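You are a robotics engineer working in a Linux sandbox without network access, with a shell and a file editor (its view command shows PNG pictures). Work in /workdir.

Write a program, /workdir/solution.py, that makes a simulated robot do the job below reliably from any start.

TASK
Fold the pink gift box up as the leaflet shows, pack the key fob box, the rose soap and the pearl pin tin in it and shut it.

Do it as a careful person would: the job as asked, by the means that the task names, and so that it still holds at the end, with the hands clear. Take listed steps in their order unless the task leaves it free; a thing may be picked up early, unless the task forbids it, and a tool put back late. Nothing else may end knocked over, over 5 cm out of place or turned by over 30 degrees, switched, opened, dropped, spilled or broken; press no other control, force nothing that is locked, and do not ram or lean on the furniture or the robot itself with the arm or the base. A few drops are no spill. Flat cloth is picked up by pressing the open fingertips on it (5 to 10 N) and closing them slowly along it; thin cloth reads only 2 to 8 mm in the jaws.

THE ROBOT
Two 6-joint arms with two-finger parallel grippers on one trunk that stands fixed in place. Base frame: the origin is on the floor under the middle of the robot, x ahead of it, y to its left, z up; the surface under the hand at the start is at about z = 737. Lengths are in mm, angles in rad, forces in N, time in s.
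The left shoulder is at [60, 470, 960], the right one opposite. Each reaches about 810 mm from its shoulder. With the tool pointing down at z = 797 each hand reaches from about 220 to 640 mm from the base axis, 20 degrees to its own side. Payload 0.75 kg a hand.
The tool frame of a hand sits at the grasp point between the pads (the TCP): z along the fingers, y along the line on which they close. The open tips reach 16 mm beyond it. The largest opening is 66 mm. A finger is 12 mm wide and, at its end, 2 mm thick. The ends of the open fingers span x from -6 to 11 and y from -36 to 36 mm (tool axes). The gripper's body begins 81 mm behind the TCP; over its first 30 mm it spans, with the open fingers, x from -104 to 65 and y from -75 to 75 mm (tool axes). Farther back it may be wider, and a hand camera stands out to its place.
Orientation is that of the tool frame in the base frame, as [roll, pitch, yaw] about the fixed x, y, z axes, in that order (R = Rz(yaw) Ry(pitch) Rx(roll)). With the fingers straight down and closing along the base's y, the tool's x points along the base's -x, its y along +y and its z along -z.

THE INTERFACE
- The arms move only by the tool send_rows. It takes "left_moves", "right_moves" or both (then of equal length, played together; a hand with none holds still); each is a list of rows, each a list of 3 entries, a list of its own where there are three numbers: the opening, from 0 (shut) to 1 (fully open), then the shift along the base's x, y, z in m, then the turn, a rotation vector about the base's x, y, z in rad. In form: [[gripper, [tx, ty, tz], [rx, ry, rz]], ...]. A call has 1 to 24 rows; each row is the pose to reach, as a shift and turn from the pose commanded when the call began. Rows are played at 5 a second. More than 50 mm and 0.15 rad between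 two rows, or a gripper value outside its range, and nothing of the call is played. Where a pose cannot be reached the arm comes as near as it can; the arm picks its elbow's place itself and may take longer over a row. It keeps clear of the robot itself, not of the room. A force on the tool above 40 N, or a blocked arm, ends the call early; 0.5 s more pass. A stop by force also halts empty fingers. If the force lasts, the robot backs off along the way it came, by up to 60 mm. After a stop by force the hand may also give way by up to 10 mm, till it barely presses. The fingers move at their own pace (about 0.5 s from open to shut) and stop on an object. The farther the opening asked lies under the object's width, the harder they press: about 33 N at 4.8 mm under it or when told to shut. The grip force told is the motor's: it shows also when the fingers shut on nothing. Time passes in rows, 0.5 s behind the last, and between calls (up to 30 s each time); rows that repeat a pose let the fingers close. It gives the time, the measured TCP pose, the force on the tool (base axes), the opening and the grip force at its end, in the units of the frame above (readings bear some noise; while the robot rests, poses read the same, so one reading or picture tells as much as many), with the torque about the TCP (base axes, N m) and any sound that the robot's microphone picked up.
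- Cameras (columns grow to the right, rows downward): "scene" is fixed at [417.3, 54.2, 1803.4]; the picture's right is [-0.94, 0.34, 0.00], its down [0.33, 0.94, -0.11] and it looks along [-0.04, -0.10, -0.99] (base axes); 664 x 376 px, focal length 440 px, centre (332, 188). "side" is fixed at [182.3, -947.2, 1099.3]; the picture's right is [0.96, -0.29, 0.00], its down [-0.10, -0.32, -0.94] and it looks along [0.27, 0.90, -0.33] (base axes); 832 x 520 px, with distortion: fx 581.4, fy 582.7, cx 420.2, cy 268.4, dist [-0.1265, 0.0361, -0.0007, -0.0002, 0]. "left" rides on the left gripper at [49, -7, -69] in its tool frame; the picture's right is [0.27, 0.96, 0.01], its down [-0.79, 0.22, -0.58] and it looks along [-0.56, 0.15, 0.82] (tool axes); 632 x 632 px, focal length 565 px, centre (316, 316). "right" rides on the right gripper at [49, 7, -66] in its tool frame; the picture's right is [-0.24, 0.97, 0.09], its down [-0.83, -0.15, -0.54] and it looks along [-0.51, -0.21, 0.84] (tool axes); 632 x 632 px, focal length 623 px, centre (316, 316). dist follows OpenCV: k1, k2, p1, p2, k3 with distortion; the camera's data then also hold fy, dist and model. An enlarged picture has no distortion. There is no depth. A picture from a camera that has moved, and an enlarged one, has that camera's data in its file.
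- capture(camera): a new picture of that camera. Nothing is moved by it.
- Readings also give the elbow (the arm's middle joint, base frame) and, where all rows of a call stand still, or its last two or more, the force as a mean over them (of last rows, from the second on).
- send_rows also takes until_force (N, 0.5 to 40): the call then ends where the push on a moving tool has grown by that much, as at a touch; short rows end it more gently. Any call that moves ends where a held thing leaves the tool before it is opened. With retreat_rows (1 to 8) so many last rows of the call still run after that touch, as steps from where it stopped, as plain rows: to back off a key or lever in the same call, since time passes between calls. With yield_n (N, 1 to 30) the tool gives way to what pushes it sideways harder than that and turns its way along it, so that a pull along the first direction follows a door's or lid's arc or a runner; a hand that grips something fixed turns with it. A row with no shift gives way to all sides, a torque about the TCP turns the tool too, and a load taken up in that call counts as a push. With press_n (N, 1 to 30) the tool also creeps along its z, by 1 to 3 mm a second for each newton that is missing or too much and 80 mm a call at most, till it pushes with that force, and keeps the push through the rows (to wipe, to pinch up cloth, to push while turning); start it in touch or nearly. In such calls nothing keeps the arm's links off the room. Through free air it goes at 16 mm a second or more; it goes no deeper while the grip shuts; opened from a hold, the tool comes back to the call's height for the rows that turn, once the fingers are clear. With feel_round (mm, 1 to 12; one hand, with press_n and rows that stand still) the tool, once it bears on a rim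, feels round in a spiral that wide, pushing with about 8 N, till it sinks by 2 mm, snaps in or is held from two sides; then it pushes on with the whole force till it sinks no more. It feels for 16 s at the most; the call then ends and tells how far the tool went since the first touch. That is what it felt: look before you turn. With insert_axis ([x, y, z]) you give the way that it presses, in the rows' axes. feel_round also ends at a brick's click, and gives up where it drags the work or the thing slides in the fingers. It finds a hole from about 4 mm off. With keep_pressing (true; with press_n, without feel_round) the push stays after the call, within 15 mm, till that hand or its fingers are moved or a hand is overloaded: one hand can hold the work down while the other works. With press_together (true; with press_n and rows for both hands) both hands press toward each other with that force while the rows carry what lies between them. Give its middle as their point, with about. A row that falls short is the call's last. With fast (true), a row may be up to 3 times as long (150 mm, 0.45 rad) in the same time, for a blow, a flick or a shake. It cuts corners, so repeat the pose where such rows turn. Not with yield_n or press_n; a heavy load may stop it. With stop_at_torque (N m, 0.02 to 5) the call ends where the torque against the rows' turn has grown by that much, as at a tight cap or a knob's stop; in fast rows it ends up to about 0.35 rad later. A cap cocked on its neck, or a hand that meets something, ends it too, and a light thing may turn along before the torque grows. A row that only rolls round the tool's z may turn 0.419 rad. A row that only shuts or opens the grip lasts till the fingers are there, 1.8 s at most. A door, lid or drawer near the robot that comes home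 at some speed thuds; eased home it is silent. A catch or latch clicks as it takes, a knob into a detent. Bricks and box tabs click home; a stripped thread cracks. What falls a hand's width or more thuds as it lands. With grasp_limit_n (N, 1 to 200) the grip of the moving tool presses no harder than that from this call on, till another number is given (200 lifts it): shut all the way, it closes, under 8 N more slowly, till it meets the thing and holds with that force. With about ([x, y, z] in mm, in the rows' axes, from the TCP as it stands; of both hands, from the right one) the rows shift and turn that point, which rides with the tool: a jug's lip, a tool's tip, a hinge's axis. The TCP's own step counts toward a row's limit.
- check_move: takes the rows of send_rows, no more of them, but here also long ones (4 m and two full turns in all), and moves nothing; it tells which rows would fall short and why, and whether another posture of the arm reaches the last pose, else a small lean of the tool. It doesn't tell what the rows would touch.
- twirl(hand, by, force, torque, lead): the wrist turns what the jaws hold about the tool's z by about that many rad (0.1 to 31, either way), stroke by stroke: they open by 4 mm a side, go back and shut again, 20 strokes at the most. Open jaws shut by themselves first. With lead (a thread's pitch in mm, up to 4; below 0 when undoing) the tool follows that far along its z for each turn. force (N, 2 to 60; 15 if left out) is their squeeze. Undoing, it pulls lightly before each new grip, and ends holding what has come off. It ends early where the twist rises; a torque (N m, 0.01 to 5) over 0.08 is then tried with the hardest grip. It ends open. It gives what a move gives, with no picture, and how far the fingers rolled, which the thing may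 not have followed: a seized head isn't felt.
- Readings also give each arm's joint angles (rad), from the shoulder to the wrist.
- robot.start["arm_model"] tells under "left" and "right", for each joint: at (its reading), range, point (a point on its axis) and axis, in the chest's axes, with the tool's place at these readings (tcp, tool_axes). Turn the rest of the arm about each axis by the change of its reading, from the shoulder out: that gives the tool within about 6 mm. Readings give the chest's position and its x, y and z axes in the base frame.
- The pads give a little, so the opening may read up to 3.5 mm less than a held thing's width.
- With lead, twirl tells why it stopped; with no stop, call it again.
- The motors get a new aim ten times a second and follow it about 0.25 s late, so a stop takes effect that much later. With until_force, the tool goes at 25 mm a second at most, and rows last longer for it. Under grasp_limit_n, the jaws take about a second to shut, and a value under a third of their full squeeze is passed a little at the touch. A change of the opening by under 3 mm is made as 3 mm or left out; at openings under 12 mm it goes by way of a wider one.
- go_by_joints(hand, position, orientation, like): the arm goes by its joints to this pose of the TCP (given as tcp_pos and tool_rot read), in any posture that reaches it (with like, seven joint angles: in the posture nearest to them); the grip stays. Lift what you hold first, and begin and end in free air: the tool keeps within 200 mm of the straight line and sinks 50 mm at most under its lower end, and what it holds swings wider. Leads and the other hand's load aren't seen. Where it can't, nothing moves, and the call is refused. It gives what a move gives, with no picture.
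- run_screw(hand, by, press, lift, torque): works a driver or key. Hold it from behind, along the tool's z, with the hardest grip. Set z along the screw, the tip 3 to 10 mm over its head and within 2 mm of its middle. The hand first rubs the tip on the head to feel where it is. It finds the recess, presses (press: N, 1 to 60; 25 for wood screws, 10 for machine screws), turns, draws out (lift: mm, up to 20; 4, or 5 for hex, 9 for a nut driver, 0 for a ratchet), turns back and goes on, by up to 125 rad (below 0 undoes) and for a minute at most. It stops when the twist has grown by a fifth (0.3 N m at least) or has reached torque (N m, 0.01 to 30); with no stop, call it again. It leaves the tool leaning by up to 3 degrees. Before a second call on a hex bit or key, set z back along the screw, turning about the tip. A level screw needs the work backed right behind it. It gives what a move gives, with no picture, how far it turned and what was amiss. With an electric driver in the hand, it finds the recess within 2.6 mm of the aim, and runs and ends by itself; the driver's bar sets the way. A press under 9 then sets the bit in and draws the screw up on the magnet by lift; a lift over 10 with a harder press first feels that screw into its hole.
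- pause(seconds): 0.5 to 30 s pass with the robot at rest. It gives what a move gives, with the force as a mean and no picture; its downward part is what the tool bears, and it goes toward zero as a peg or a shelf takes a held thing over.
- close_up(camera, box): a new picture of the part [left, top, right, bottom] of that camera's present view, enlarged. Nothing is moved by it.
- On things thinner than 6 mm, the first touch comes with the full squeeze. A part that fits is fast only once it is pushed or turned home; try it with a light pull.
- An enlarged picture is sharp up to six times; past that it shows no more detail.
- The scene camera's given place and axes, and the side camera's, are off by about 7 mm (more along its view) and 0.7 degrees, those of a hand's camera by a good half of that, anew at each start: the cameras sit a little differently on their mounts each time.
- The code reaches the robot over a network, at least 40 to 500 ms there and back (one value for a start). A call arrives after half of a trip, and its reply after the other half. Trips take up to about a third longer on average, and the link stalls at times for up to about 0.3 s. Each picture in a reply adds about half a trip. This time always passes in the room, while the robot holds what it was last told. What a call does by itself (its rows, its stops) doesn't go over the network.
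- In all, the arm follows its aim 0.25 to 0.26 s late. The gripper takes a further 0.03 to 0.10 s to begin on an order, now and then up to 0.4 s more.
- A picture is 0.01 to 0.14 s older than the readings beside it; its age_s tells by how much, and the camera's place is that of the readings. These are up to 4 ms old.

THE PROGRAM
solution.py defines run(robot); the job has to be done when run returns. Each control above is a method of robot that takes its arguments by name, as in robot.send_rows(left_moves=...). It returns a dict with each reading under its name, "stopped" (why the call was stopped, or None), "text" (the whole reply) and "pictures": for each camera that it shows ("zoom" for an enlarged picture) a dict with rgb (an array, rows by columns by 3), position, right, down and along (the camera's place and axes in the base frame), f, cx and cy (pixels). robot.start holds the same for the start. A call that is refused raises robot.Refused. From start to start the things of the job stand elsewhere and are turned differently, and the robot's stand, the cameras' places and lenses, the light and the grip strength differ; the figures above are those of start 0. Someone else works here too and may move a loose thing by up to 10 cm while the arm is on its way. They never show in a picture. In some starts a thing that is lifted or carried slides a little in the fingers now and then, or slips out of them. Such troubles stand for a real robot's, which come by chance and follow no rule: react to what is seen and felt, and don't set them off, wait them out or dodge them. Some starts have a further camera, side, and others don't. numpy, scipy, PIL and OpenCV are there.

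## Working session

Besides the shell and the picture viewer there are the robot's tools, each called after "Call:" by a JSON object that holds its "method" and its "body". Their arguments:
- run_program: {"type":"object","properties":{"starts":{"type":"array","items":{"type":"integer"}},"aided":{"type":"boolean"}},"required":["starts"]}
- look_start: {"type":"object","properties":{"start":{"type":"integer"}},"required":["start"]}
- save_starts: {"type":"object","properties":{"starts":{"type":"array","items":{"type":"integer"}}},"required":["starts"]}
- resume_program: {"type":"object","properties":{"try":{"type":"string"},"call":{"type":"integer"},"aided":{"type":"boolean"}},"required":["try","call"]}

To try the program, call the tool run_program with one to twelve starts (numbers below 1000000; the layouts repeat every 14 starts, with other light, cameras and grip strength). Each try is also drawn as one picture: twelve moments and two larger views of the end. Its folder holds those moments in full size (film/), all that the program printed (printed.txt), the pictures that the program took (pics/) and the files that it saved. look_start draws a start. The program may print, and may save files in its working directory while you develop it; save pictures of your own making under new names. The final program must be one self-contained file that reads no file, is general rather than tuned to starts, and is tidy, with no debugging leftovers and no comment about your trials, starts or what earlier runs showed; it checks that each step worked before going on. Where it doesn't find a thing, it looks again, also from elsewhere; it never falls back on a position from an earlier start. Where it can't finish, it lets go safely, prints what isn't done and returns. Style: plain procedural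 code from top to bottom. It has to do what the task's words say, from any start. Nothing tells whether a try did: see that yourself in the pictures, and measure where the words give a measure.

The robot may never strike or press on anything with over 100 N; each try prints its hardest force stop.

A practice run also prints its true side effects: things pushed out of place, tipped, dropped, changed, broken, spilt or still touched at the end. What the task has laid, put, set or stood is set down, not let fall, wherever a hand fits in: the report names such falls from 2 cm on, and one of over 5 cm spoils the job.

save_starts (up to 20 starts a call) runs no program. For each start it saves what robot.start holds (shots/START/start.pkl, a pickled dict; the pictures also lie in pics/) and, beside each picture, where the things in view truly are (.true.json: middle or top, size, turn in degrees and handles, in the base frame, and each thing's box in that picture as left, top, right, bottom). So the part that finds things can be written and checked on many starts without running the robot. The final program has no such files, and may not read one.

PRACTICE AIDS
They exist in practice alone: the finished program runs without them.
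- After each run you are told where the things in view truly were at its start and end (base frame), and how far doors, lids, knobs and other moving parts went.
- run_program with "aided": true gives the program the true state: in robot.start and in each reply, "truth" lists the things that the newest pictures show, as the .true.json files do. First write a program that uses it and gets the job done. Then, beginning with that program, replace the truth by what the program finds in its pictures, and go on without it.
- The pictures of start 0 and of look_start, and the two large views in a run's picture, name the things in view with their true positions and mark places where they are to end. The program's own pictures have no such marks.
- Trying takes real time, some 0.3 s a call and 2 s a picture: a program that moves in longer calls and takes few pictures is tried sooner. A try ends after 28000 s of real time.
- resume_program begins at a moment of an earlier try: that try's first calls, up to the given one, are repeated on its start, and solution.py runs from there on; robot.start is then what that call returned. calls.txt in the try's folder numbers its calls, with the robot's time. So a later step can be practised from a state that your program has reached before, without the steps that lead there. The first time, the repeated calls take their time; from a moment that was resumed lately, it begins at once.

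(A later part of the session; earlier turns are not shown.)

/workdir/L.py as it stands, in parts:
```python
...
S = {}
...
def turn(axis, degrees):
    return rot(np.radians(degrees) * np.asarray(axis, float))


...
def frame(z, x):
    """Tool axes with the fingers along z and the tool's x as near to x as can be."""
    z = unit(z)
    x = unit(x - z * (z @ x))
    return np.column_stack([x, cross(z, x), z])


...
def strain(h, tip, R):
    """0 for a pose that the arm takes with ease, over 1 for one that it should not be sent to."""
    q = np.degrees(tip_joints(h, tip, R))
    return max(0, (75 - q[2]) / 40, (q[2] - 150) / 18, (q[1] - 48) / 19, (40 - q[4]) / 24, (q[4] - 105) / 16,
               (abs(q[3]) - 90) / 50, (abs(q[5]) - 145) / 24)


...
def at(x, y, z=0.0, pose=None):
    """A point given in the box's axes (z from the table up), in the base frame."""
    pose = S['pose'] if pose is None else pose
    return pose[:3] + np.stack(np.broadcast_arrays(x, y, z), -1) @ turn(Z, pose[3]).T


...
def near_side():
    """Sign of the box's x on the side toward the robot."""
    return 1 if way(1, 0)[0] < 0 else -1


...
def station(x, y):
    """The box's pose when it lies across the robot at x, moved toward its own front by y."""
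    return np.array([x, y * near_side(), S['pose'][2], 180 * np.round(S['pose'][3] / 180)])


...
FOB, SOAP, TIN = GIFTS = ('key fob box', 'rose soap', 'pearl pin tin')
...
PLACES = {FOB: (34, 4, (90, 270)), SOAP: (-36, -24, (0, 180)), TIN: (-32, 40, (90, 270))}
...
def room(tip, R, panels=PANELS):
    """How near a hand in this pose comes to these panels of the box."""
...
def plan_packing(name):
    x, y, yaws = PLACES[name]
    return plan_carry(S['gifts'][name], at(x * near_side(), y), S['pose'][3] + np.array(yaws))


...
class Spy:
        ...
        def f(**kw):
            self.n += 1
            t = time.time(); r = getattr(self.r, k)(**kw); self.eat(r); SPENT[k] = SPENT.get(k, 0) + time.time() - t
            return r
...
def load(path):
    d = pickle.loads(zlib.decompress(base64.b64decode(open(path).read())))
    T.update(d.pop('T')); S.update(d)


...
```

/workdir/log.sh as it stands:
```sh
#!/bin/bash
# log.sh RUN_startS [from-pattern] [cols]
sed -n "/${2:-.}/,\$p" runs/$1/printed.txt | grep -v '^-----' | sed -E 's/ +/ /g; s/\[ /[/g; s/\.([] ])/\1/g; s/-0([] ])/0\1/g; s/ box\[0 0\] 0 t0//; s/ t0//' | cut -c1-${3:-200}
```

```bash
cd /workdir; ls -l --time-style=full-iso runs/071_*/cal.state | awk '{print $7,$9}'; ./log.sh 071_start9 'SAVED ears' 230; for s in 18 7 1; do echo == $s; ./log.sh 071_start$s . 230 | tail -9; done
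```

```text
21:51:13.699497096 runs/071_start1/cal.state
21:50:54.775496404 runs/071_start18/cal.state
21:51:07.395496866 runs/071_start7/cal.state
21:51:12.395497048 runs/071_start9/cal.state
SAVED ears call 270
[274] LOOK [369 3 1] moved [0 0 0] err [1 0 0]
[284] rocked 42 52.3/12 Lfe=106 Lbe=85 in=44 | r [0.6 -154 22 ] e[0.6 -2 1.4] F[-13 -14 26]
[293] rocked 42 44.4/11 Lfe=104 in=66 | r [0.8 -153.1 20.3] e[0.8 -4.9 2 ] F[-11 -16 23]
[296] pinch 2.4/33 Lfe=85 in=86 | r [0.9 -140.5 3.7] e[0.9 -10.6 0 ] F[-9 -15 20]
[299] lifted fw=51 top=11 in=40 box[3 1] 1 t1 | r [4.1 -115 55.5] e[4.1 -8.4 -1.2] F[-4 -10 1]
[302] LOOK [372 4 1] moved [3 1 1] err [1 0 -1] fw 23(~23) in 47(~51)
[314] rolled 20.4/1[5.2 4.5 -12.2] Lfe=90 Rfe=90 fw=90 top=30 in=131 box[-1 -1] 1 | r [-4.4 -74.2 23.3] e[-4.4 1.8 0.8] F[-3 -2 4]
[316] pinched 7.9/33 top=58 in=121 box[-1 -1] 1 | r [-3.9 -78.5 21.5] e[-3.9 -0.2 1.5] F[-3 -4 18]
 [333] heard: click, click
[333] click 2 9.1/7 top=81 in=100 box[3 1] 2 t1 | l [-67.2 -76.7 59 ] e[2.8 -1.9 5 ] F[0 5 29]
SAVED front call 337
[338] LOOK [377 6 1] moved [6 2 0] err [2 1 0]
[345] LOOK [362 -38 0] moved [2 2 0] err [1 0 0]
[352] pinch 1.9/32 lid=11 flap=-4 box[0 0] -1 t1 | l [2.8 266.8 135.7] e[2.8 2.7 1.7] F[1 0 2]
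[354] up box[0 -1] -1 t1 | l [2.3 49.8 231.2] e[2.3 -0.6 6.4] F[-4 10 -3]
[355] lid lid=45 flap=2 box[0 -1] -1 | l [2.5 73.1 217.3] e[2.5 -1.4 11.7] F[0 0 4]
[359] LOOK [362 -38 -1] moved [0 0 -1] err [1 1 0] bw 41(40) lid 23(23)
[366] LOOK [352 23 1] moved [0 5 1] err [2 2 0]
[373] twisted 4.1/33 bw=40 lid=16 Rw=154 flap=-17 box[0 -2] -1 t1 | l [53.9 171.8 149 ] e[4.3 2 -0.7] F[6 -5 -3]
[380] LOOK [352 22 0] moved [1 -1 0] err [2 0 0] bw 43(40) lid 19(22) Rw 87(~88)
[389] twisted 5.3/33 lid=21 Lw=151 Rw=88 flap=-19 box[-2 -1] 1 | l [-53.3 175.5 146 ] e[-3.7 2.7 -2.9] F[-4 5 6]
[396] LOOK [352 22 1] moved [0 0 0] err [2 1 0] bw 44(40) lid 13(18) Lw 89(~87)
[399] pinch 1.9/33 lid=19 Lw=87 flap=-4 box[-2 -1] 0 | l [-0.1 213.5 181.5] e[-0.1 -2.2 -0.2] F[0 0 1]
[401] flap 1.9/33 flap=90 box[-3 0] 0 | l [-0.7 236.7 133.8] e[-0.7 -1.2 1 ] F[-1 4 1]
[405] LOOK [351 22 1] moved [-1 0 0] err [2 0 0] bw 41(38) lid 18(22) flap 49(~49)
[412] LOOK [359 -24 0] moved [-1 1 0] err [1 2 -1]
SAVED lid call 414
[415] LOOK [359 -24 0] moved [0 -1 0] err [1 2 -1]
 key fob box score 0.72 at [487 415] fit [-6 -1]
 plan key fob box left cost 0.02 tilt 0 spin 0 []
 key fob box score 0.71 at [487 413] fit [0 -2] moved [-0.4 -2.1] 0
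[424] held 40.3/12 bw=36 lid=22 flap=49 box[-1 -2] 1 | l [128.3 436.2 3.3] e[-1.2 -0.5 -0.7] F[-5 0 4]
[427] down 40.3/12 box[-1 -2] 1 | l [115.6 400.2 2.8] e[-1 0.4 -0.2] F[0 0 5]
[431] LOOK [359 -24 0] moved [0 0 0] err [1 2 -1]
 no key fob box score 0.36
 key fob box score 0.70 at [475 378] fit [-6 -2]
 plan key fob box left cost 0.03 tilt 0 spin 0 []
 key fob box score 0.68 at [475 377] fit [-2 -2] moved [0.6 -1.4] 0
[441] held 40.3/12 box[-1 -2] 1 | l [119.2 401 4.7] e[1.2 0.6 0.7] F[-4 0 2]
[444] down 40.3/13 box[-1 -2] 1 | l [105.5 375 4.3] e[0.7 -0.9 1.3] F[0 1 7]
[448] LOOK [359 -24 0] moved [0 0 0] err [1 2 -1]
 no key fob box score 0.35
 key fob box score 0.70 at [461 352] fit [-6 -2]
 plan key fob box left cost 0.04 tilt 0 spin 0 []
 key fob box score 0.72 at [461 351] fit [0 -2] moved [0.3 -1.2] 0
[458] held 40.3/12 box[-1 -2] 1 | l [103.9 375.5 2.7] e[0.2 0.8 -1.3] F[1 0 3]
[461] down 40.3/12 box[-1 -2] 1 | l [91.6 351.5 2.6] e[-1.2 -0.4 -0.4] F[0 -1 2]
[465] LOOK [359 -24 0] moved [0 0 0] err [1 2 -1]
 key fob box score 0.71 at [449 329] fit [-6 -2]
 plan key fob box left cost 0.04 tilt 0 spin 0 []
 key fob box score 0.70 at [449 328] fit [-1 -2] moved [0.1 -0.7] 0
[474] held 40.3/13 box[-1 -2] 1 | l [89.3 350.6 2.4] e[-2.3 -1.3 -1.6] F[-4 0 3]
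[477] down 40.3/12 box[-1 -2] 1 | l [78.3 328.1 2.3] e[-2.3 0.1 -0.7] F[-3 1 6]
[481] LOOK [359 -24 0] moved [0 0 0] err [1 2 -1]
 no key fob box score 0.35
 no key fob box score 0.34
 key fob box score 0.71 at [438 305] fit [-6 -2]
 plan key fob box left cost 0.04 tilt 0 spin 0 []
 key fob box score 0.67 at [438 305] fit [-1 -2] moved [0.7 -0.4] 0
[492] held 40.3/13 box[-1 -2] 1 | l [80.2 329.9 4.1] e[-0.7 1.3 0.1] F[-1 1 6]
[495] down 40.3/14 box[-1 -2] 1 | l [104.8 340.5 4 ] e[0 0.6 1 ] F[-1 1 13]
[499] LOOK [359 -24 0] moved [0 0 0] err [1 1 -1]
 no key fob box score 0.34
 key fob box score 0.71 at [461 317] fit [-6 -2]
 plan key fob box left cost 0.04 tilt 0 spin 0 []
 key fob box score 0.68 at [462 317] fit [-1 -2] moved [0.4 -0.7] 0
[509] held 40.3/13 box[-1 -1] 1 | l [105.5 340.3 2.9] e[0.3 -0.2 -1.1] F[0 0 2]
[512] down 40.3/12 box[-1 -1] 1 | l [106.2 388.8 3.1] e[0.2 1.1 0.1] F[0 0 4]
[516] LOOK [359 -24 0] moved [0 0 0] err [1 1 -1]
 no key fob box score 0.36
 no key fob box score 0.34
 key fob box score 0.70 at [462 366] fit [-6 -2]
 plan key fob box left cost 0.03 tilt 0 spin 0 []
 key fob box score 0.71 at [462 365] fit [0 -2] moved [0.3 -1.5] -0
[527] held 40.3/12 box[-1 -1] 1 | l [106.1 388.7 4.1] e[0.5 0.1 0.1] F[0 -1 1]
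[530] down 40.3/12 box[-1 -1] 1 | l [105.1 351.8 3.9] e[0 -0.1 0.9] F[-1 0 11]
[533] FAILED box[-1 -1] 1 | l [-65.5 645 316.8] e[-0.2 0.3 2 ] F[4 1 0] | r [-69.9 -598.6 320 ] e[1.9 -3.4 5.3] F[5 -2 2]
[('pack', 1469)] RuntimeError('the key fob box could not be put in the box')
END ['lid'] {'send_rows': 982, 'capture': 29, 'close_up': 34} 45
 .
== 18
[174] LOOK [371 -10 180] moved [6 -5 0] err [0 1 0]
[180] twisted 1.8/33 Ls=91 Lfe=-34 Rfe=158 Lbe=-34 bw=-3 lid=3 box[0 1] 0 | l [72.8 -41.5 37.4] e[-2.6 2.6 2.4] F[-2 4 -3]
[187] twisted 2.8/33 Ls=94 Lfe=155 Rfe=84 bw=-5 box[0 1] 0 t1 | l [-69 -44 32.8] e[6.3 0.1 -2.2] F[9 -12 4]
 [188] stops so far: 1, the hardest at 40 N
 [188] stopped in row 10 (right hand): the force on the tool passed its limit at 40 N (the readings are from after the stop); the commanded pose is now the measured one
[188] FAILED Ls=91 Lfe=119 box[2 0] 0 t1 | l [-52.1 -61.6 33.7] e[0 0 0] F[5 -6 -1] | r [1.5 129 4.6] e[0 0 0] F[2 2 3]
[('repeat', 1681), ('fold_ears', 983), ('fold_ear', 908), ('push', 234), ('drive', 194)] RuntimeError('a move was stopped: stopped in row 10 (right hand): the force on the tool passed its limit at 40 N (the readings are from after
END ['sides'] {'send_rows': 298, 'capture': 7, 'close_up': 6} 8
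 .
== 7
[85] down 44.9/12 | l [20.3 -470.3 1.4] e[2.2 0.4 -1.6] F[6 0 4]
 key fob box score 0.87 at [496 244] fit [5 3]
[97] LOOK [329 -196 157] moved [0 0 0] err [-1 0 0]
 [99] stops so far: 1, the hardest at 57 N
 [99] stopped in row 8 (right hand): the force on the tool passed its limit at 57 N (the readings are from after the stop); the commanded pose is now the measured one
[99] FAILED box[2 -20] 3 | l [11.4 -178.7 8.4] e[0 0 0] F[6 -4 2] | r [-7.6 159 2.8] e[0 0 0] F[-1 -3 2]
[('slide_blank', 800), ('draw_to', 779), ('together', 295), ('drive', 194)] RuntimeError('a move was stopped: stopped in row 8 (right hand): the force on the tool passed its limit at 57 N (the readings are from after the stop); th
END ['cal'] {'send_rows': 89, 'capture': 10, 'close_up': 4} 5
 .
== 1
SAVED lifted call 185
[190] LOOK [376 -18 182] moved [0 0 0] err [-1 0 0]
[203] pressed 161 151 Ls=63 Rs=149 Rfe=-29 Rbe=-28 box[-2 0] 1 | r [43.9 22.3 25.3] e[0.1 -2.7 6.5] F[15 14 27]
 [215] stops so far: 1, the hardest at 43 N
 [215] stopped in row 3 (right hand): the force on the tool passed its limit at 43 N (the readings are from after the stop); the commanded pose is now the measured one
[215] FAILED Ls=148 Rs=86 Lfe=-30 Rfe=-10 Lbe=-30 Rbe=-10 box[-2 -1] 1 | l [1.7 -117.4 3.5] e[0 0 0] F[0 -1 4] | r [-48.5 23.4 31.2] e[0 0 0] F[2 4 9]
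[('repeat', 1681), ('square_sides', 967), ('press_over', 928), ('insist', 229), ('drive', 194)] RuntimeError('a move was stopped: stopped in row 3 (right hand): the force on the tool passed its limit at 43 N (the readings are from
END ['lifted'] {'send_rows': 344, 'capture': 13, 'close_up': 12} 9
 .
```

```bash
cd /workdir && cat > lastpics.py <<'E'
import sys,glob,cv2,numpy as np
rows=[]
for r in sys.argv[1:]:
    r,_,sel=r.partition(':')
    fs=sorted(glob.glob('runs/%s/pics/*.png'%r))
    fs=[f for f in fs if int(f.split('/')[-1].split('_')[0]) in map(int,sel.split(','))] if sel else fs[-2:]+sorted(glob.glob('runs/%s/film/*'%r))[-1:]
    print(fs)
    ims=[cv2.imread(f) for f in fs]
    rows.append(np.hstack([cv2.resize(i,None,fx=330/i.shape[0],fy=330/i.shape[0],interpolation=cv2.INTER_AREA) for i in ims]))
w=max(r.shape[1] for r in rows)
cv2.imwrite('v/a.png',np.vstack([np.pad(r,((0,0),(0,w-r.shape[1]),(0,0))) for r in rows]))
E
python3 lastpics.py 071_start18 071_start7
```

```text
['runs/071_start18/pics/224_zoom.png', 'runs/071_start18/pics/225_zoom.png', 'runs/071_start18/film/11_365s.png']
['runs/071_start7/pics/122_zoom.png', 'runs/071_start7/pics/123_zoom.png', 'runs/071_start7/film/11_188s.png']
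```

View /workdir/v/a.png

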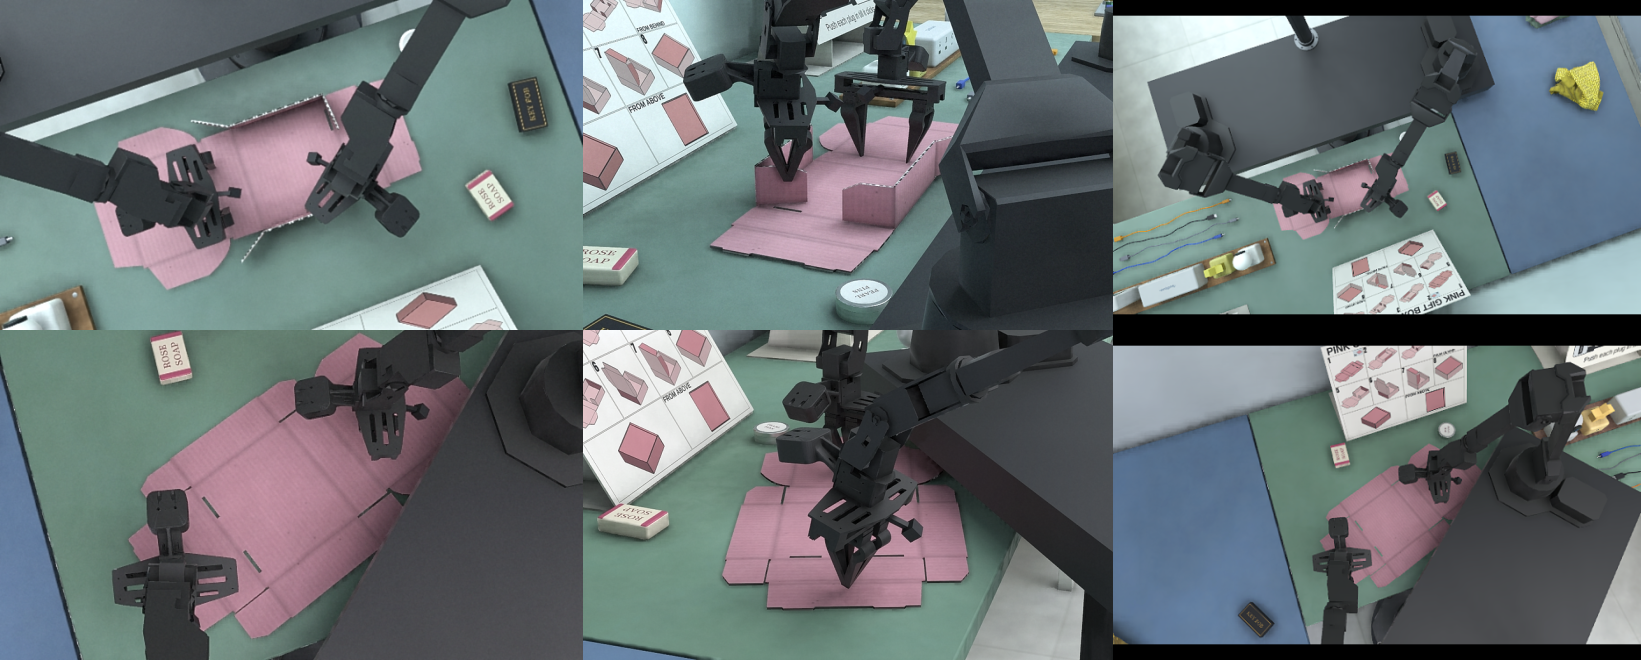

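```bash
cd /workdir && cat > t6.py <<'E'
from L import *
load('runs/071_start9/lid.state')
for y in (25,0,-30,-60):
  S['pose']=station(360,y); plan_packing(FOB)
  for name in GIFTS:
    x,yy,yaws=PLACES[name]; p=at(x*near_side(),yy)
    out=[]
    for yaw in yaws:
        for tilt in range(-30,31,10):
            R=frame(-Z,turn(Z,yaw+S['pose'][3])@X)@turn(Y,tilt)
            st=max(strain('left',p+z*Z,R) for z in (5,75))
            if st<1.15: out.append('%d/%d s%.1f r%.0f/%.0f'%(yaw,tilt,st,room(p+4*Z,R),room(p+74*Z,R,['lid','flap',('wing',1),('wing',-1)])))
    print(y,name,out)
print(S['angle'])
E
python3 t6.py | cut -c1-250
```

```text
25 key fob box ['90/-30 s0.5 r0/27', '90/-20 s0.0 r1/38', '90/-10 s0.2 r3/53', '90/0 s0.5 r4/70', '90/10 s1.1 r3/81', '270/-10 s1.0 r3/70', '270/0 s0.5 r4/43', '270/10 s0.1 r3/24', '270/20 s0.1 r0/23', '270/30 s0.5 r0/1']
25 rose soap ['0/20 s0.9 r0/91', '0/30 s0.8 r0/79', '180/-30 s0.8 r0/86', '180/-20 s0.9 r0/91']
25 pearl pin tin ['90/-30 s0.2 r0/21', '90/-20 s0.1 r1/26', '90/-10 s0.3 r2/31', '90/0 s0.6 r4/44', '270/-10 s1.1 r2/47', '270/0 s0.5 r4/26', '270/10 s0.2 r1/0', '270/20 s0.0 r0/4', '270/30 s0.2 r0/3']
0 key fob box ['90/-30 s0.5 r0/27', '90/-20 s0.2 r1/38', '90/-10 s0.0 r3/53', '90/0 s0.3 r4/70', '90/10 s0.7 r3/81', '270/-10 s0.6 r3/70', '270/0 s0.2 r4/43', '270/10 s0.0 r3/24', '270/20 s0.2 r0/23', '270/30 s0.6 r0/1']
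0 rose soap ['0/10 s0.8 r0/91', '0/20 s0.6 r0/91', '0/30 s0.5 r0/79', '180/-30 s0.5 r0/86', '180/-20 s0.6 r0/91', '180/-10 s0.8 r0/89']
0 pearl pin tin ['90/-30 s0.3 r0/21', '90/-20 s0.0 r1/26', '90/-10 s0.1 r2/31', '90/0 s0.4 r4/44', '90/10 s0.8 r2/49', '270/-10 s0.7 r2/47', '270/0 s0.3 r4/26', '270/10 s0.0 r1/0', '270/20 s0.0 r0/4', '270/30 s0.3 r0/3']
-30 key fob box ['90/-30 s0.6 r0/27', '90/-20 s0.3 r1/38', '90/-10 s0.0 r3/53', '90/0 s0.0 r4/70', '90/10 s0.4 r3/81', '90/20 s0.9 r0/83', '270/-20 s0.8 r1/81', '270/-10 s0.3 r3/70', '270/0 s0.0 r4/43', '270/10 s0.0 r3/24', '270/20 s0.3 r0/23', '270/
-30 rose soap ['0/-10 s1.1 r0/81', '0/0 s0.7 r2/87', '0/10 s0.4 r0/91', '0/20 s0.3 r0/91', '0/30 s0.2 r0/79', '180/-30 s0.2 r0/86', '180/-20 s0.3 r0/91', '180/-10 s0.5 r0/89', '180/0 s0.7 r2/85']
-30 pearl pin tin ['90/-30 s0.3 r0/21', '90/-20 s0.1 r1/26', '90/-10 s0.0 r2/31', '90/0 s0.1 r4/44', '90/10 s0.4 r2/49', '90/20 s0.9 r0/51', '270/-20 s0.8 r1/50', '270/-10 s0.4 r2/47', '270/0 s0.1 r4/26', '270/10 s0.0 r1/0', '270/20 s0.1 r0/4', '270/
-60 key fob box ['90/-30 s0.6 r0/27', '90/-20 s0.4 r1/38', '90/-10 s0.0 r3/53', '90/0 s0.0 r4/70', '90/10 s0.1 r3/81', '90/20 s0.5 r0/83', '90/30 s1.0 r0/84', '270/-30 s0.9 r0/83', '270/-20 s0.4 r1/81', '270/-10 s0.1 r3/70', '270/0 s0.0 r4/43', '270/
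-60 rose soap ['0/-10 s0.7 r0/81', '0/0 s0.4 r2/87', '0/10 s0.2 r0/91', '0/20 s0.0 r0/91', '0/30 s0.0 r0/79', '180/-30 s0.0 r0/86', '180/-20 s0.1 r0/91', '180/-10 s0.2 r0/89', '180/0 s0.4 r2/85', '180/10 s0.8 r0/80']
-60 pearl pin tin ['90/-30 s0.3 r0/21', '90/-20 s0.2 r1/26', '90/-10 s0.0 r2/31', '90/0 s0.0 r4/44', '90/10 s0.2 r2/49', '90/20 s0.6 r0/51', '90/30 s1.1 r0/52', '270/-30 s1.0 r0/51', '270/-20 s0.5 r1/50', '270/-10 s0.1 r2/47', '270/0 s0.0 r4/26', '27
{'base': 0.0, 'front': 90, 'top': 81, 'inner': 99, 'back': np.float64(40.87408491779188), 'lid': np.float64(18.448147454275038), 'flap': np.float64(49.445068939102896), ('side', 1): np.float64(92.14663894354756), ('wing', 1): np.float64(87.2608360387
```

```bash
cd /workdir && wc -l src/*.py exp/m1.py && cat mk.sh && cat src/a_head.py src/b_arm.py
```

```text
   45 src/a_head.py
  251 src/b_arm.py
   91 src/c_see.py
  198 src/d_cal.py
  149 src/e_track.py
  330 src/f_fold.py
  119 src/g_lid.py
   86 src/h_gift.py
  201 src/h_pack.py
   58 src/i_shut.py
   50 src/kin.py
   75 src/lib0.py
   60 src/vis0.py
  147 src/z_dev.py
   40 exp/m1.py
 1900 total
#!/bin/bash
# usage: mk.sh exp/file.py [state file]
cat src/[a-y]_*.py src/z_dev.py > L.py
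cp L.py solution.py
if [ -n "$2" ]; then echo "STATE = '$(cat $2)'" >> solution.py; fi
cat $1 >> solution.py
python3 -m py_compile solution.py
"""Fold the pink mailer box, pack the three gifts and shut it."""
import re

import cv2
import numpy as np
from scipy.optimize import least_squares
from scipy.spatial.transform import Rotation

HANDS = ('left', 'right')
OTHER = {'left': 'right', 'right': 'left'}
X, Y, Z = np.eye(3)

# What the program knows at the moment: readings, commands, calibration, box.
S = {}


# ---------------------------------------------------------------- geometry

def unit(v):
    return np.asarray(v, float) / np.linalg.norm(v)


def rot(v):
    return cv2.Rodrigues(np.asarray(v, float))[0]


def rvec(R):
    return Rotation.from_matrix(R).as_rotvec()


def turn(axis, degrees):
    return rot(np.radians(degrees) * np.asarray(axis, float))


def cross(a, b):
    return np.array([a[1] * b[2] - a[2] * b[1], a[2] * b[0] - a[0] * b[2], a[0] * b[1] - a[1] * b[0]])


def frame(z, x):
    """Tool axes with the fingers along z and the tool's x as near to x as can be."""
    z = unit(z)
    x = unit(x - z * (z @ x))
    return np.column_stack([x, cross(z, x), z])


# ---------------------------------------------------------------- the arms

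MIRROR = {'left': -1.0, 'right': 1.0}
SHOULDER = {'left': np.array([60.0, 470.0, 960.0]), 'right': np.array([60.0, -470.0, 960.0])}
UPPER, BEND, FORE, WRIST = 305.85, 0.1960, 300.0, 199.8
FLANGE = np.array([[0.0, 0.0, 1.0], [0.0, 1.0, 0.0], [-1.0, 0.0, 0.0]])
TIP = np.array([3.0, 0.0, 15.0])  # middle of the fingers' ends, in tool axes
OPENING = 66.0
# How far friction lets each joint trail its command, and how far it sags per N m.
SLACK = np.radians([0.13, 0.72, 0.38, 0.14, 0.18, 0.15])
SAG = np.radians([0.0, 0.125, 0.14, 0.6, 0.28, 2.0])
STIFFNESS = np.array([100.0, 265.0, 227.0, 78.0, 37.0, 10.4])  # N m per rad


def fk(h, q):
    """TCP and tool axes for six joint angles."""
    R = rot(MIRROR[h] * q[0] * Z)
    p = SHOULDER[h] + R @ rot((q[1] + BEND) * Y)[:, 2] * UPPER
    R = R @ rot((q[1] + q[2] - np.pi / 2) * Y)
    p = p + R[:, 0] * FORE
    R = R @ rot(MIRROR[h] * q[3] * X) @ rot(q[4] * Y) @ rot(MIRROR[h] * q[5] * X)
    return p + R[:, 0] * WRIST, R @ FLANGE


def ik(h, p, R):
    """Joint angles, elbow up, for a pose of the TCP."""
    m = MIRROR[h]
    w = p - WRIST * R[:, 2] - SHOULDER[h]
    d = np.clip(np.linalg.norm(w), 50, UPPER + FORE - 0.01)
    yaw = np.arctan2(w[1], w[0])
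    lean = np.arctan2(np.hypot(w[0], w[1]), w[2]) - np.arccos((UPPER**2 + d**2 - FORE**2) / (2 * UPPER * d)) - BEND
    elbow = np.pi - np.arccos((UPPER**2 + FORE**2 - d**2) / (2 * UPPER * FORE)) + BEND
    M = (rot(yaw * Z) @ rot((lean + elbow - np.pi / 2) * Y)).T @ R @ FLANGE.T
    return np.array([m * yaw, lean, elbow, m * np.arctan2(M[1, 0], -M[2, 0]),
                     np.arccos(np.clip(M[0, 0], -1, 1)), m * np.arctan2(M[0, 1], M[0, 2])])


def sag(h, q):
    """How far the arm's weight turns each joint past its command."""
    def energy(q):
        p, R = fk(h, q)
        return 9.81e-3 * (1.35 * p[2] - 193.4 * R[2, 2] - 9 * R[2, 0] + 260 * np.cos(q[1] + BEND))
    here = energy(q)
    return SAG * np.array([0.0] + [(here - energy(q + 1e-4 * e)) / 1e-4 for e in np.eye(6)[1:]])


def read_pose(h, reply=None):
    reply = reply or S['reply']
    return np.array(reply[h + '_tcp_pos'], float), Rotation.from_euler('xyz', reply[h + '_tool_rot']).as_matrix()


def tip_pose(h, q):
    """True place of the fingertips, and the tool's axes, at these joint readings."""
    p, R = fk(h, q + S['offset'][h])
    return p + R @ TIP, R


def tip_joints(h, tip, R, force=None):
    """Joint readings for a fingertip pose; with a force, the aim that makes the tips press so there."""
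    q = ik(h, tip - R @ TIP, R) - S['offset'][h]
    if force is None or not np.any(force):
        return q
    here = tip_pose(h, q)[0]
    levers = np.array([tip_pose(h, q + 1e-4 * e)[0] - here for e in np.eye(6)]) * 10
    return q + levers @ force / STIFFNESS


def tip_now(h):
    return tip_pose(h, ik(h, *read_pose(h)))[0]


def aim(h):
    """The fingertip pose that the hand was last sent to."""
    return S['goal'][h][:2]


def take_over(h):
    """Make the hand's present pose the one that further moves begin from."""
    q = ik(h, *read_pose(h))
    S['aim'][h] = q
    S['drag'][h], S['bias'][h], S['free bias'][h] = np.zeros((3, 6))
    S['command'][h] = fk(h, q - 0.5 * sag(h, q))
    S['goal'][h] = tip_pose(h, q) + (np.zeros(3),)


def begin(robot):
    S.clear()
    S.update(robot=robot, reply=robot.start, aim={}, goal={}, drag={}, bias={}, command={}, mount={}, fingers={},
             offset={h: np.zeros(6) for h in HANDS}, grip={h: 1.0 for h in HANDS})
    S.update({'free bias': {}}, scene=np.zeros(6), whole=view_of(robot.start, 'scene'), table={}, gifts={}, pressed={},
             clicks=0, angle=dict.fromkeys(PANELS, 0.0))
    for h in HANDS:
        take_over(h)


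def commands(h, path):
    """Poses to command so that the soft joints follow the path of (joints, grip, whether it bears down)."""
    out = []
    for q, grip, load in path:
        S['drag'][h] = np.clip(S['drag'][h] + (q - S['aim'][h]) / 6e-4, -1, 1)
        if load:
            S['drag'][h][1] = 1
        S['aim'][h], S['grip'][h] = q, grip
        out.append(fk(h, q - sag(h, q) + SLACK * S['drag'][h] - S['bias'][h]) + (grip,))
    return out


def split_long_rows(poses):
    """Put rows in between wherever a step is longer than the robot takes."""
    last = dict(S['command'])
    out = {h: [] for h in poses}
    for row in zip(*poses.values()):
        steps = [(p - last[h][0], rvec(R @ last[h][1].T)) for h, (p, R, _) in zip(poses, row)]
        n = 1 + int(max(max(np.linalg.norm(d) / 48, np.linalg.norm(w) / 0.145) for d, w in steps))
        for h, (p, R, grip), (d, w) in zip(poses, row, steps):
            out[h] += [(last[h][0] + d * k / n, rot(w * k / n) @ last[h][1], grip) for k in range(1, n + 1)]
            last[h] = p, R
    return out


def send(poses, **options):
    """One call of rows to these poses."""
    for h, part in poses.items():
        p0, R0 = S['command'][h]
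        options[h + '_moves'] = [[float(g), ((p - p0) / 1000).tolist(), rvec(R @ R0.T).tolist()] for p, R, g in part]
        S['command'][h] = part[-1][:2]
    S['reply'] = S['robot'].send_rows(**options)
    S['clicks'] += S['reply']['text'].count('click')


def drive(paths, exact, rest=1, **options):
    """Play paths of (joints, grip). The miss of the hands named in exact is learnt at the end."""
    n = max(len(path) for path in paths.values()) + rest
    poses = split_long_rows({h: commands(h, (path + path[-1:] * n)[:n]) for h, path in paths.items()})
    done = 0
    while done < len(next(iter(poses.values()))):
        send({h: poses[h][done:done + 20] for h in poses}, **options)
        stopped = S['reply']['stopped'] or ''
        short = [float(mm) + 50 * float(rad) for mm, rad in re.findall(r'short by ([\d.]+) mm and ([\d.]+)', S['reply']['text'])]
        if 'left the tool' in stopped:
            idle = {h: [S['command'][h] + (S['grip'][h],)] for h in HANDS if h not in poses}
            S['command'] = {h: read_pose(h) for h in HANDS}
            if idle:
                send(split_long_rows(idle))
            done += int(re.search(r'row (\d+)', stopped + 'row 20')[1])
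        elif stopped or max(short, default=0) > 6:
            for h in HANDS if stopped else poses:
                take_over(h)
            raise RuntimeError('a move was stopped: %s' % (stopped or 'out of reach'))
        else:
            done += 20
    for h in exact:
        S['bias'][h] = S['bias'][h] + 0.8 * (ik(h, *read_pose(h)) - S['aim'][h])


def to(tip=None, axes=None, grip=None, force=(0, 0, 0)):
    """A way point; what is left out stays as it is, but for the force."""
    return tip, axes, grip, np.array(force, float)


def line(h, points, speed):
    """Path of (joints, grip) along straight lines through way points, or through places of the tips."""
    (p0, R0, f0), grip = S['goal'][h], S['grip'][h]
    path = []
    for point in points:
        p, R, g, f = point if isinstance(point, tuple) else to(point)
        p, R, grip = p0 if p is None else p, R0 if R is None else R, grip if g is None else g
        w = rvec(R @ R0.T)
        n = 1 + int(max(np.linalg.norm(p - p0) * 5 / speed, np.linalg.norm(w) / 0.13, np.linalg.norm(f - f0) / 6))
        for t in np.arange(1, n + 1) / n:
            path.append((tip_joints(h, p0 + (p - p0) * t, rot(w * t) @ R0, f0 + (f - f0) * t), grip, f[2] < 0))
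        p0, R0, f0 = S['goal'][h] = p, R, f
    return path


def move(h, *points, speed=160):
    """Move a hand through the air."""
    drive({h: line(h, points, speed)}, [h], rest=2)
    S['free bias'][h] = S['bias'][h]


def insist(h, *points, speed=50):
    """Move a hand against a resistance: what it falls short by is added to its next move."""
    drive({h: line(h, points, speed)}, [h], rest=2)


def push(h, *points, speed=50, **options):
    """Move a hand that is, or comes, in touch with something."""
    drive({h: line(h, points, speed)}, [], **options)


def effort(h):
    """The force at the fingertips that the learnt miss stands for."""
    q = S['aim'][h]
    levers = np.array([tip_pose(h, q + 1e-4 * e)[0] - tip_pose(h, q)[0] for e in np.eye(6)]) * 10
    return np.linalg.lstsq(levers, -S['bias'][h] * STIFFNESS, rcond=None)[0]


def relax(h):
    """Forget the miss that a hand has learnt while it pushed on something."""
    S['bias'][h] = S['free bias'][h]


def swing(goals, grip=None):
    """Take hands by their joints to poses (tip, axes) in the free air."""
    paths = {}
    for h, (tip, R) in goals.items():
        q0, q1 = S['aim'][h], tip_joints(h, tip, R)
        n = 2 + int(max(np.linalg.norm(tip - aim(h)[0]) / 38, np.abs(q1 - q0).max() / 0.12))
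        paths[h] = [(q0 + (q1 - q0) * k / n, S['grip'][h] if grip is None else grip, False) for k in range(1, n + 1)]
        S['goal'][h] = tip, R, np.zeros(3)
    drive(paths, list(goals), rest=3)
    S['free bias'].update({h: S['bias'][h] for h in goals})


def heading(h, p):
    """Level direction from a shoulder to a point."""
    return unit((p - SHOULDER[h]) * [1, 1, 0])


def park(*hands):
    """Take hands up and aside, out of the scene camera's view of the work."""
    places = {h: SHOULDER[h] + [230, -150 * MIRROR[h], 90] for h in hands}
    swing({h: (p, frame(-Z, -heading(h, p))) for h, p in places.items()})


def strain(h, tip, R):
    """0 for a pose that the arm takes with ease, over 1 for one that it should not be sent to."""
    q = np.degrees(tip_joints(h, tip, R))
    return max(0, (75 - q[2]) / 40, (q[2] - 150) / 18, (q[1] - 48) / 19, (40 - q[4]) / 24, (q[4] - 105) / 16,
               (abs(q[3]) - 90) / 50, (abs(q[5]) - 145) / 24)


def easiest(h, poses, tilts=range(-25, 26, 5), liked=0):
    """The turn of the tool, by half a roll or about its closing line, with which these poses are the easiest."""
    choices = []
    for roll in (0, 180):
        for tilt in tilts:
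            change = turn(Y, tilt) @ turn(Z, roll)
            rolls = [tip_joints(h, p, R @ change)[5] for p, R in poses]
            worst = max(strain(h, p, R @ change) for p, R in poses) + 5 * (np.abs(np.diff(rolls + rolls[-1:])).max() > np.pi)
            choices.append((2 * worst**2 + abs(tilt - liked) / 60 + np.abs(rolls).mean() / 10, change))
    return min(choices, key=lambda c: c[0])[1]


def together(speed=50, exact=(), **points):
    """Move both hands at once, each through its own way points, so that they end together."""
    paths = {h: line(h, points[h], speed) for h in points}
    n = max(len(path) for path in paths.values())
    drive({h: [path[k * len(path) // n] for k in range(n)] for h, path in paths.items()}, exact, rest=1 + bool(exact))
```

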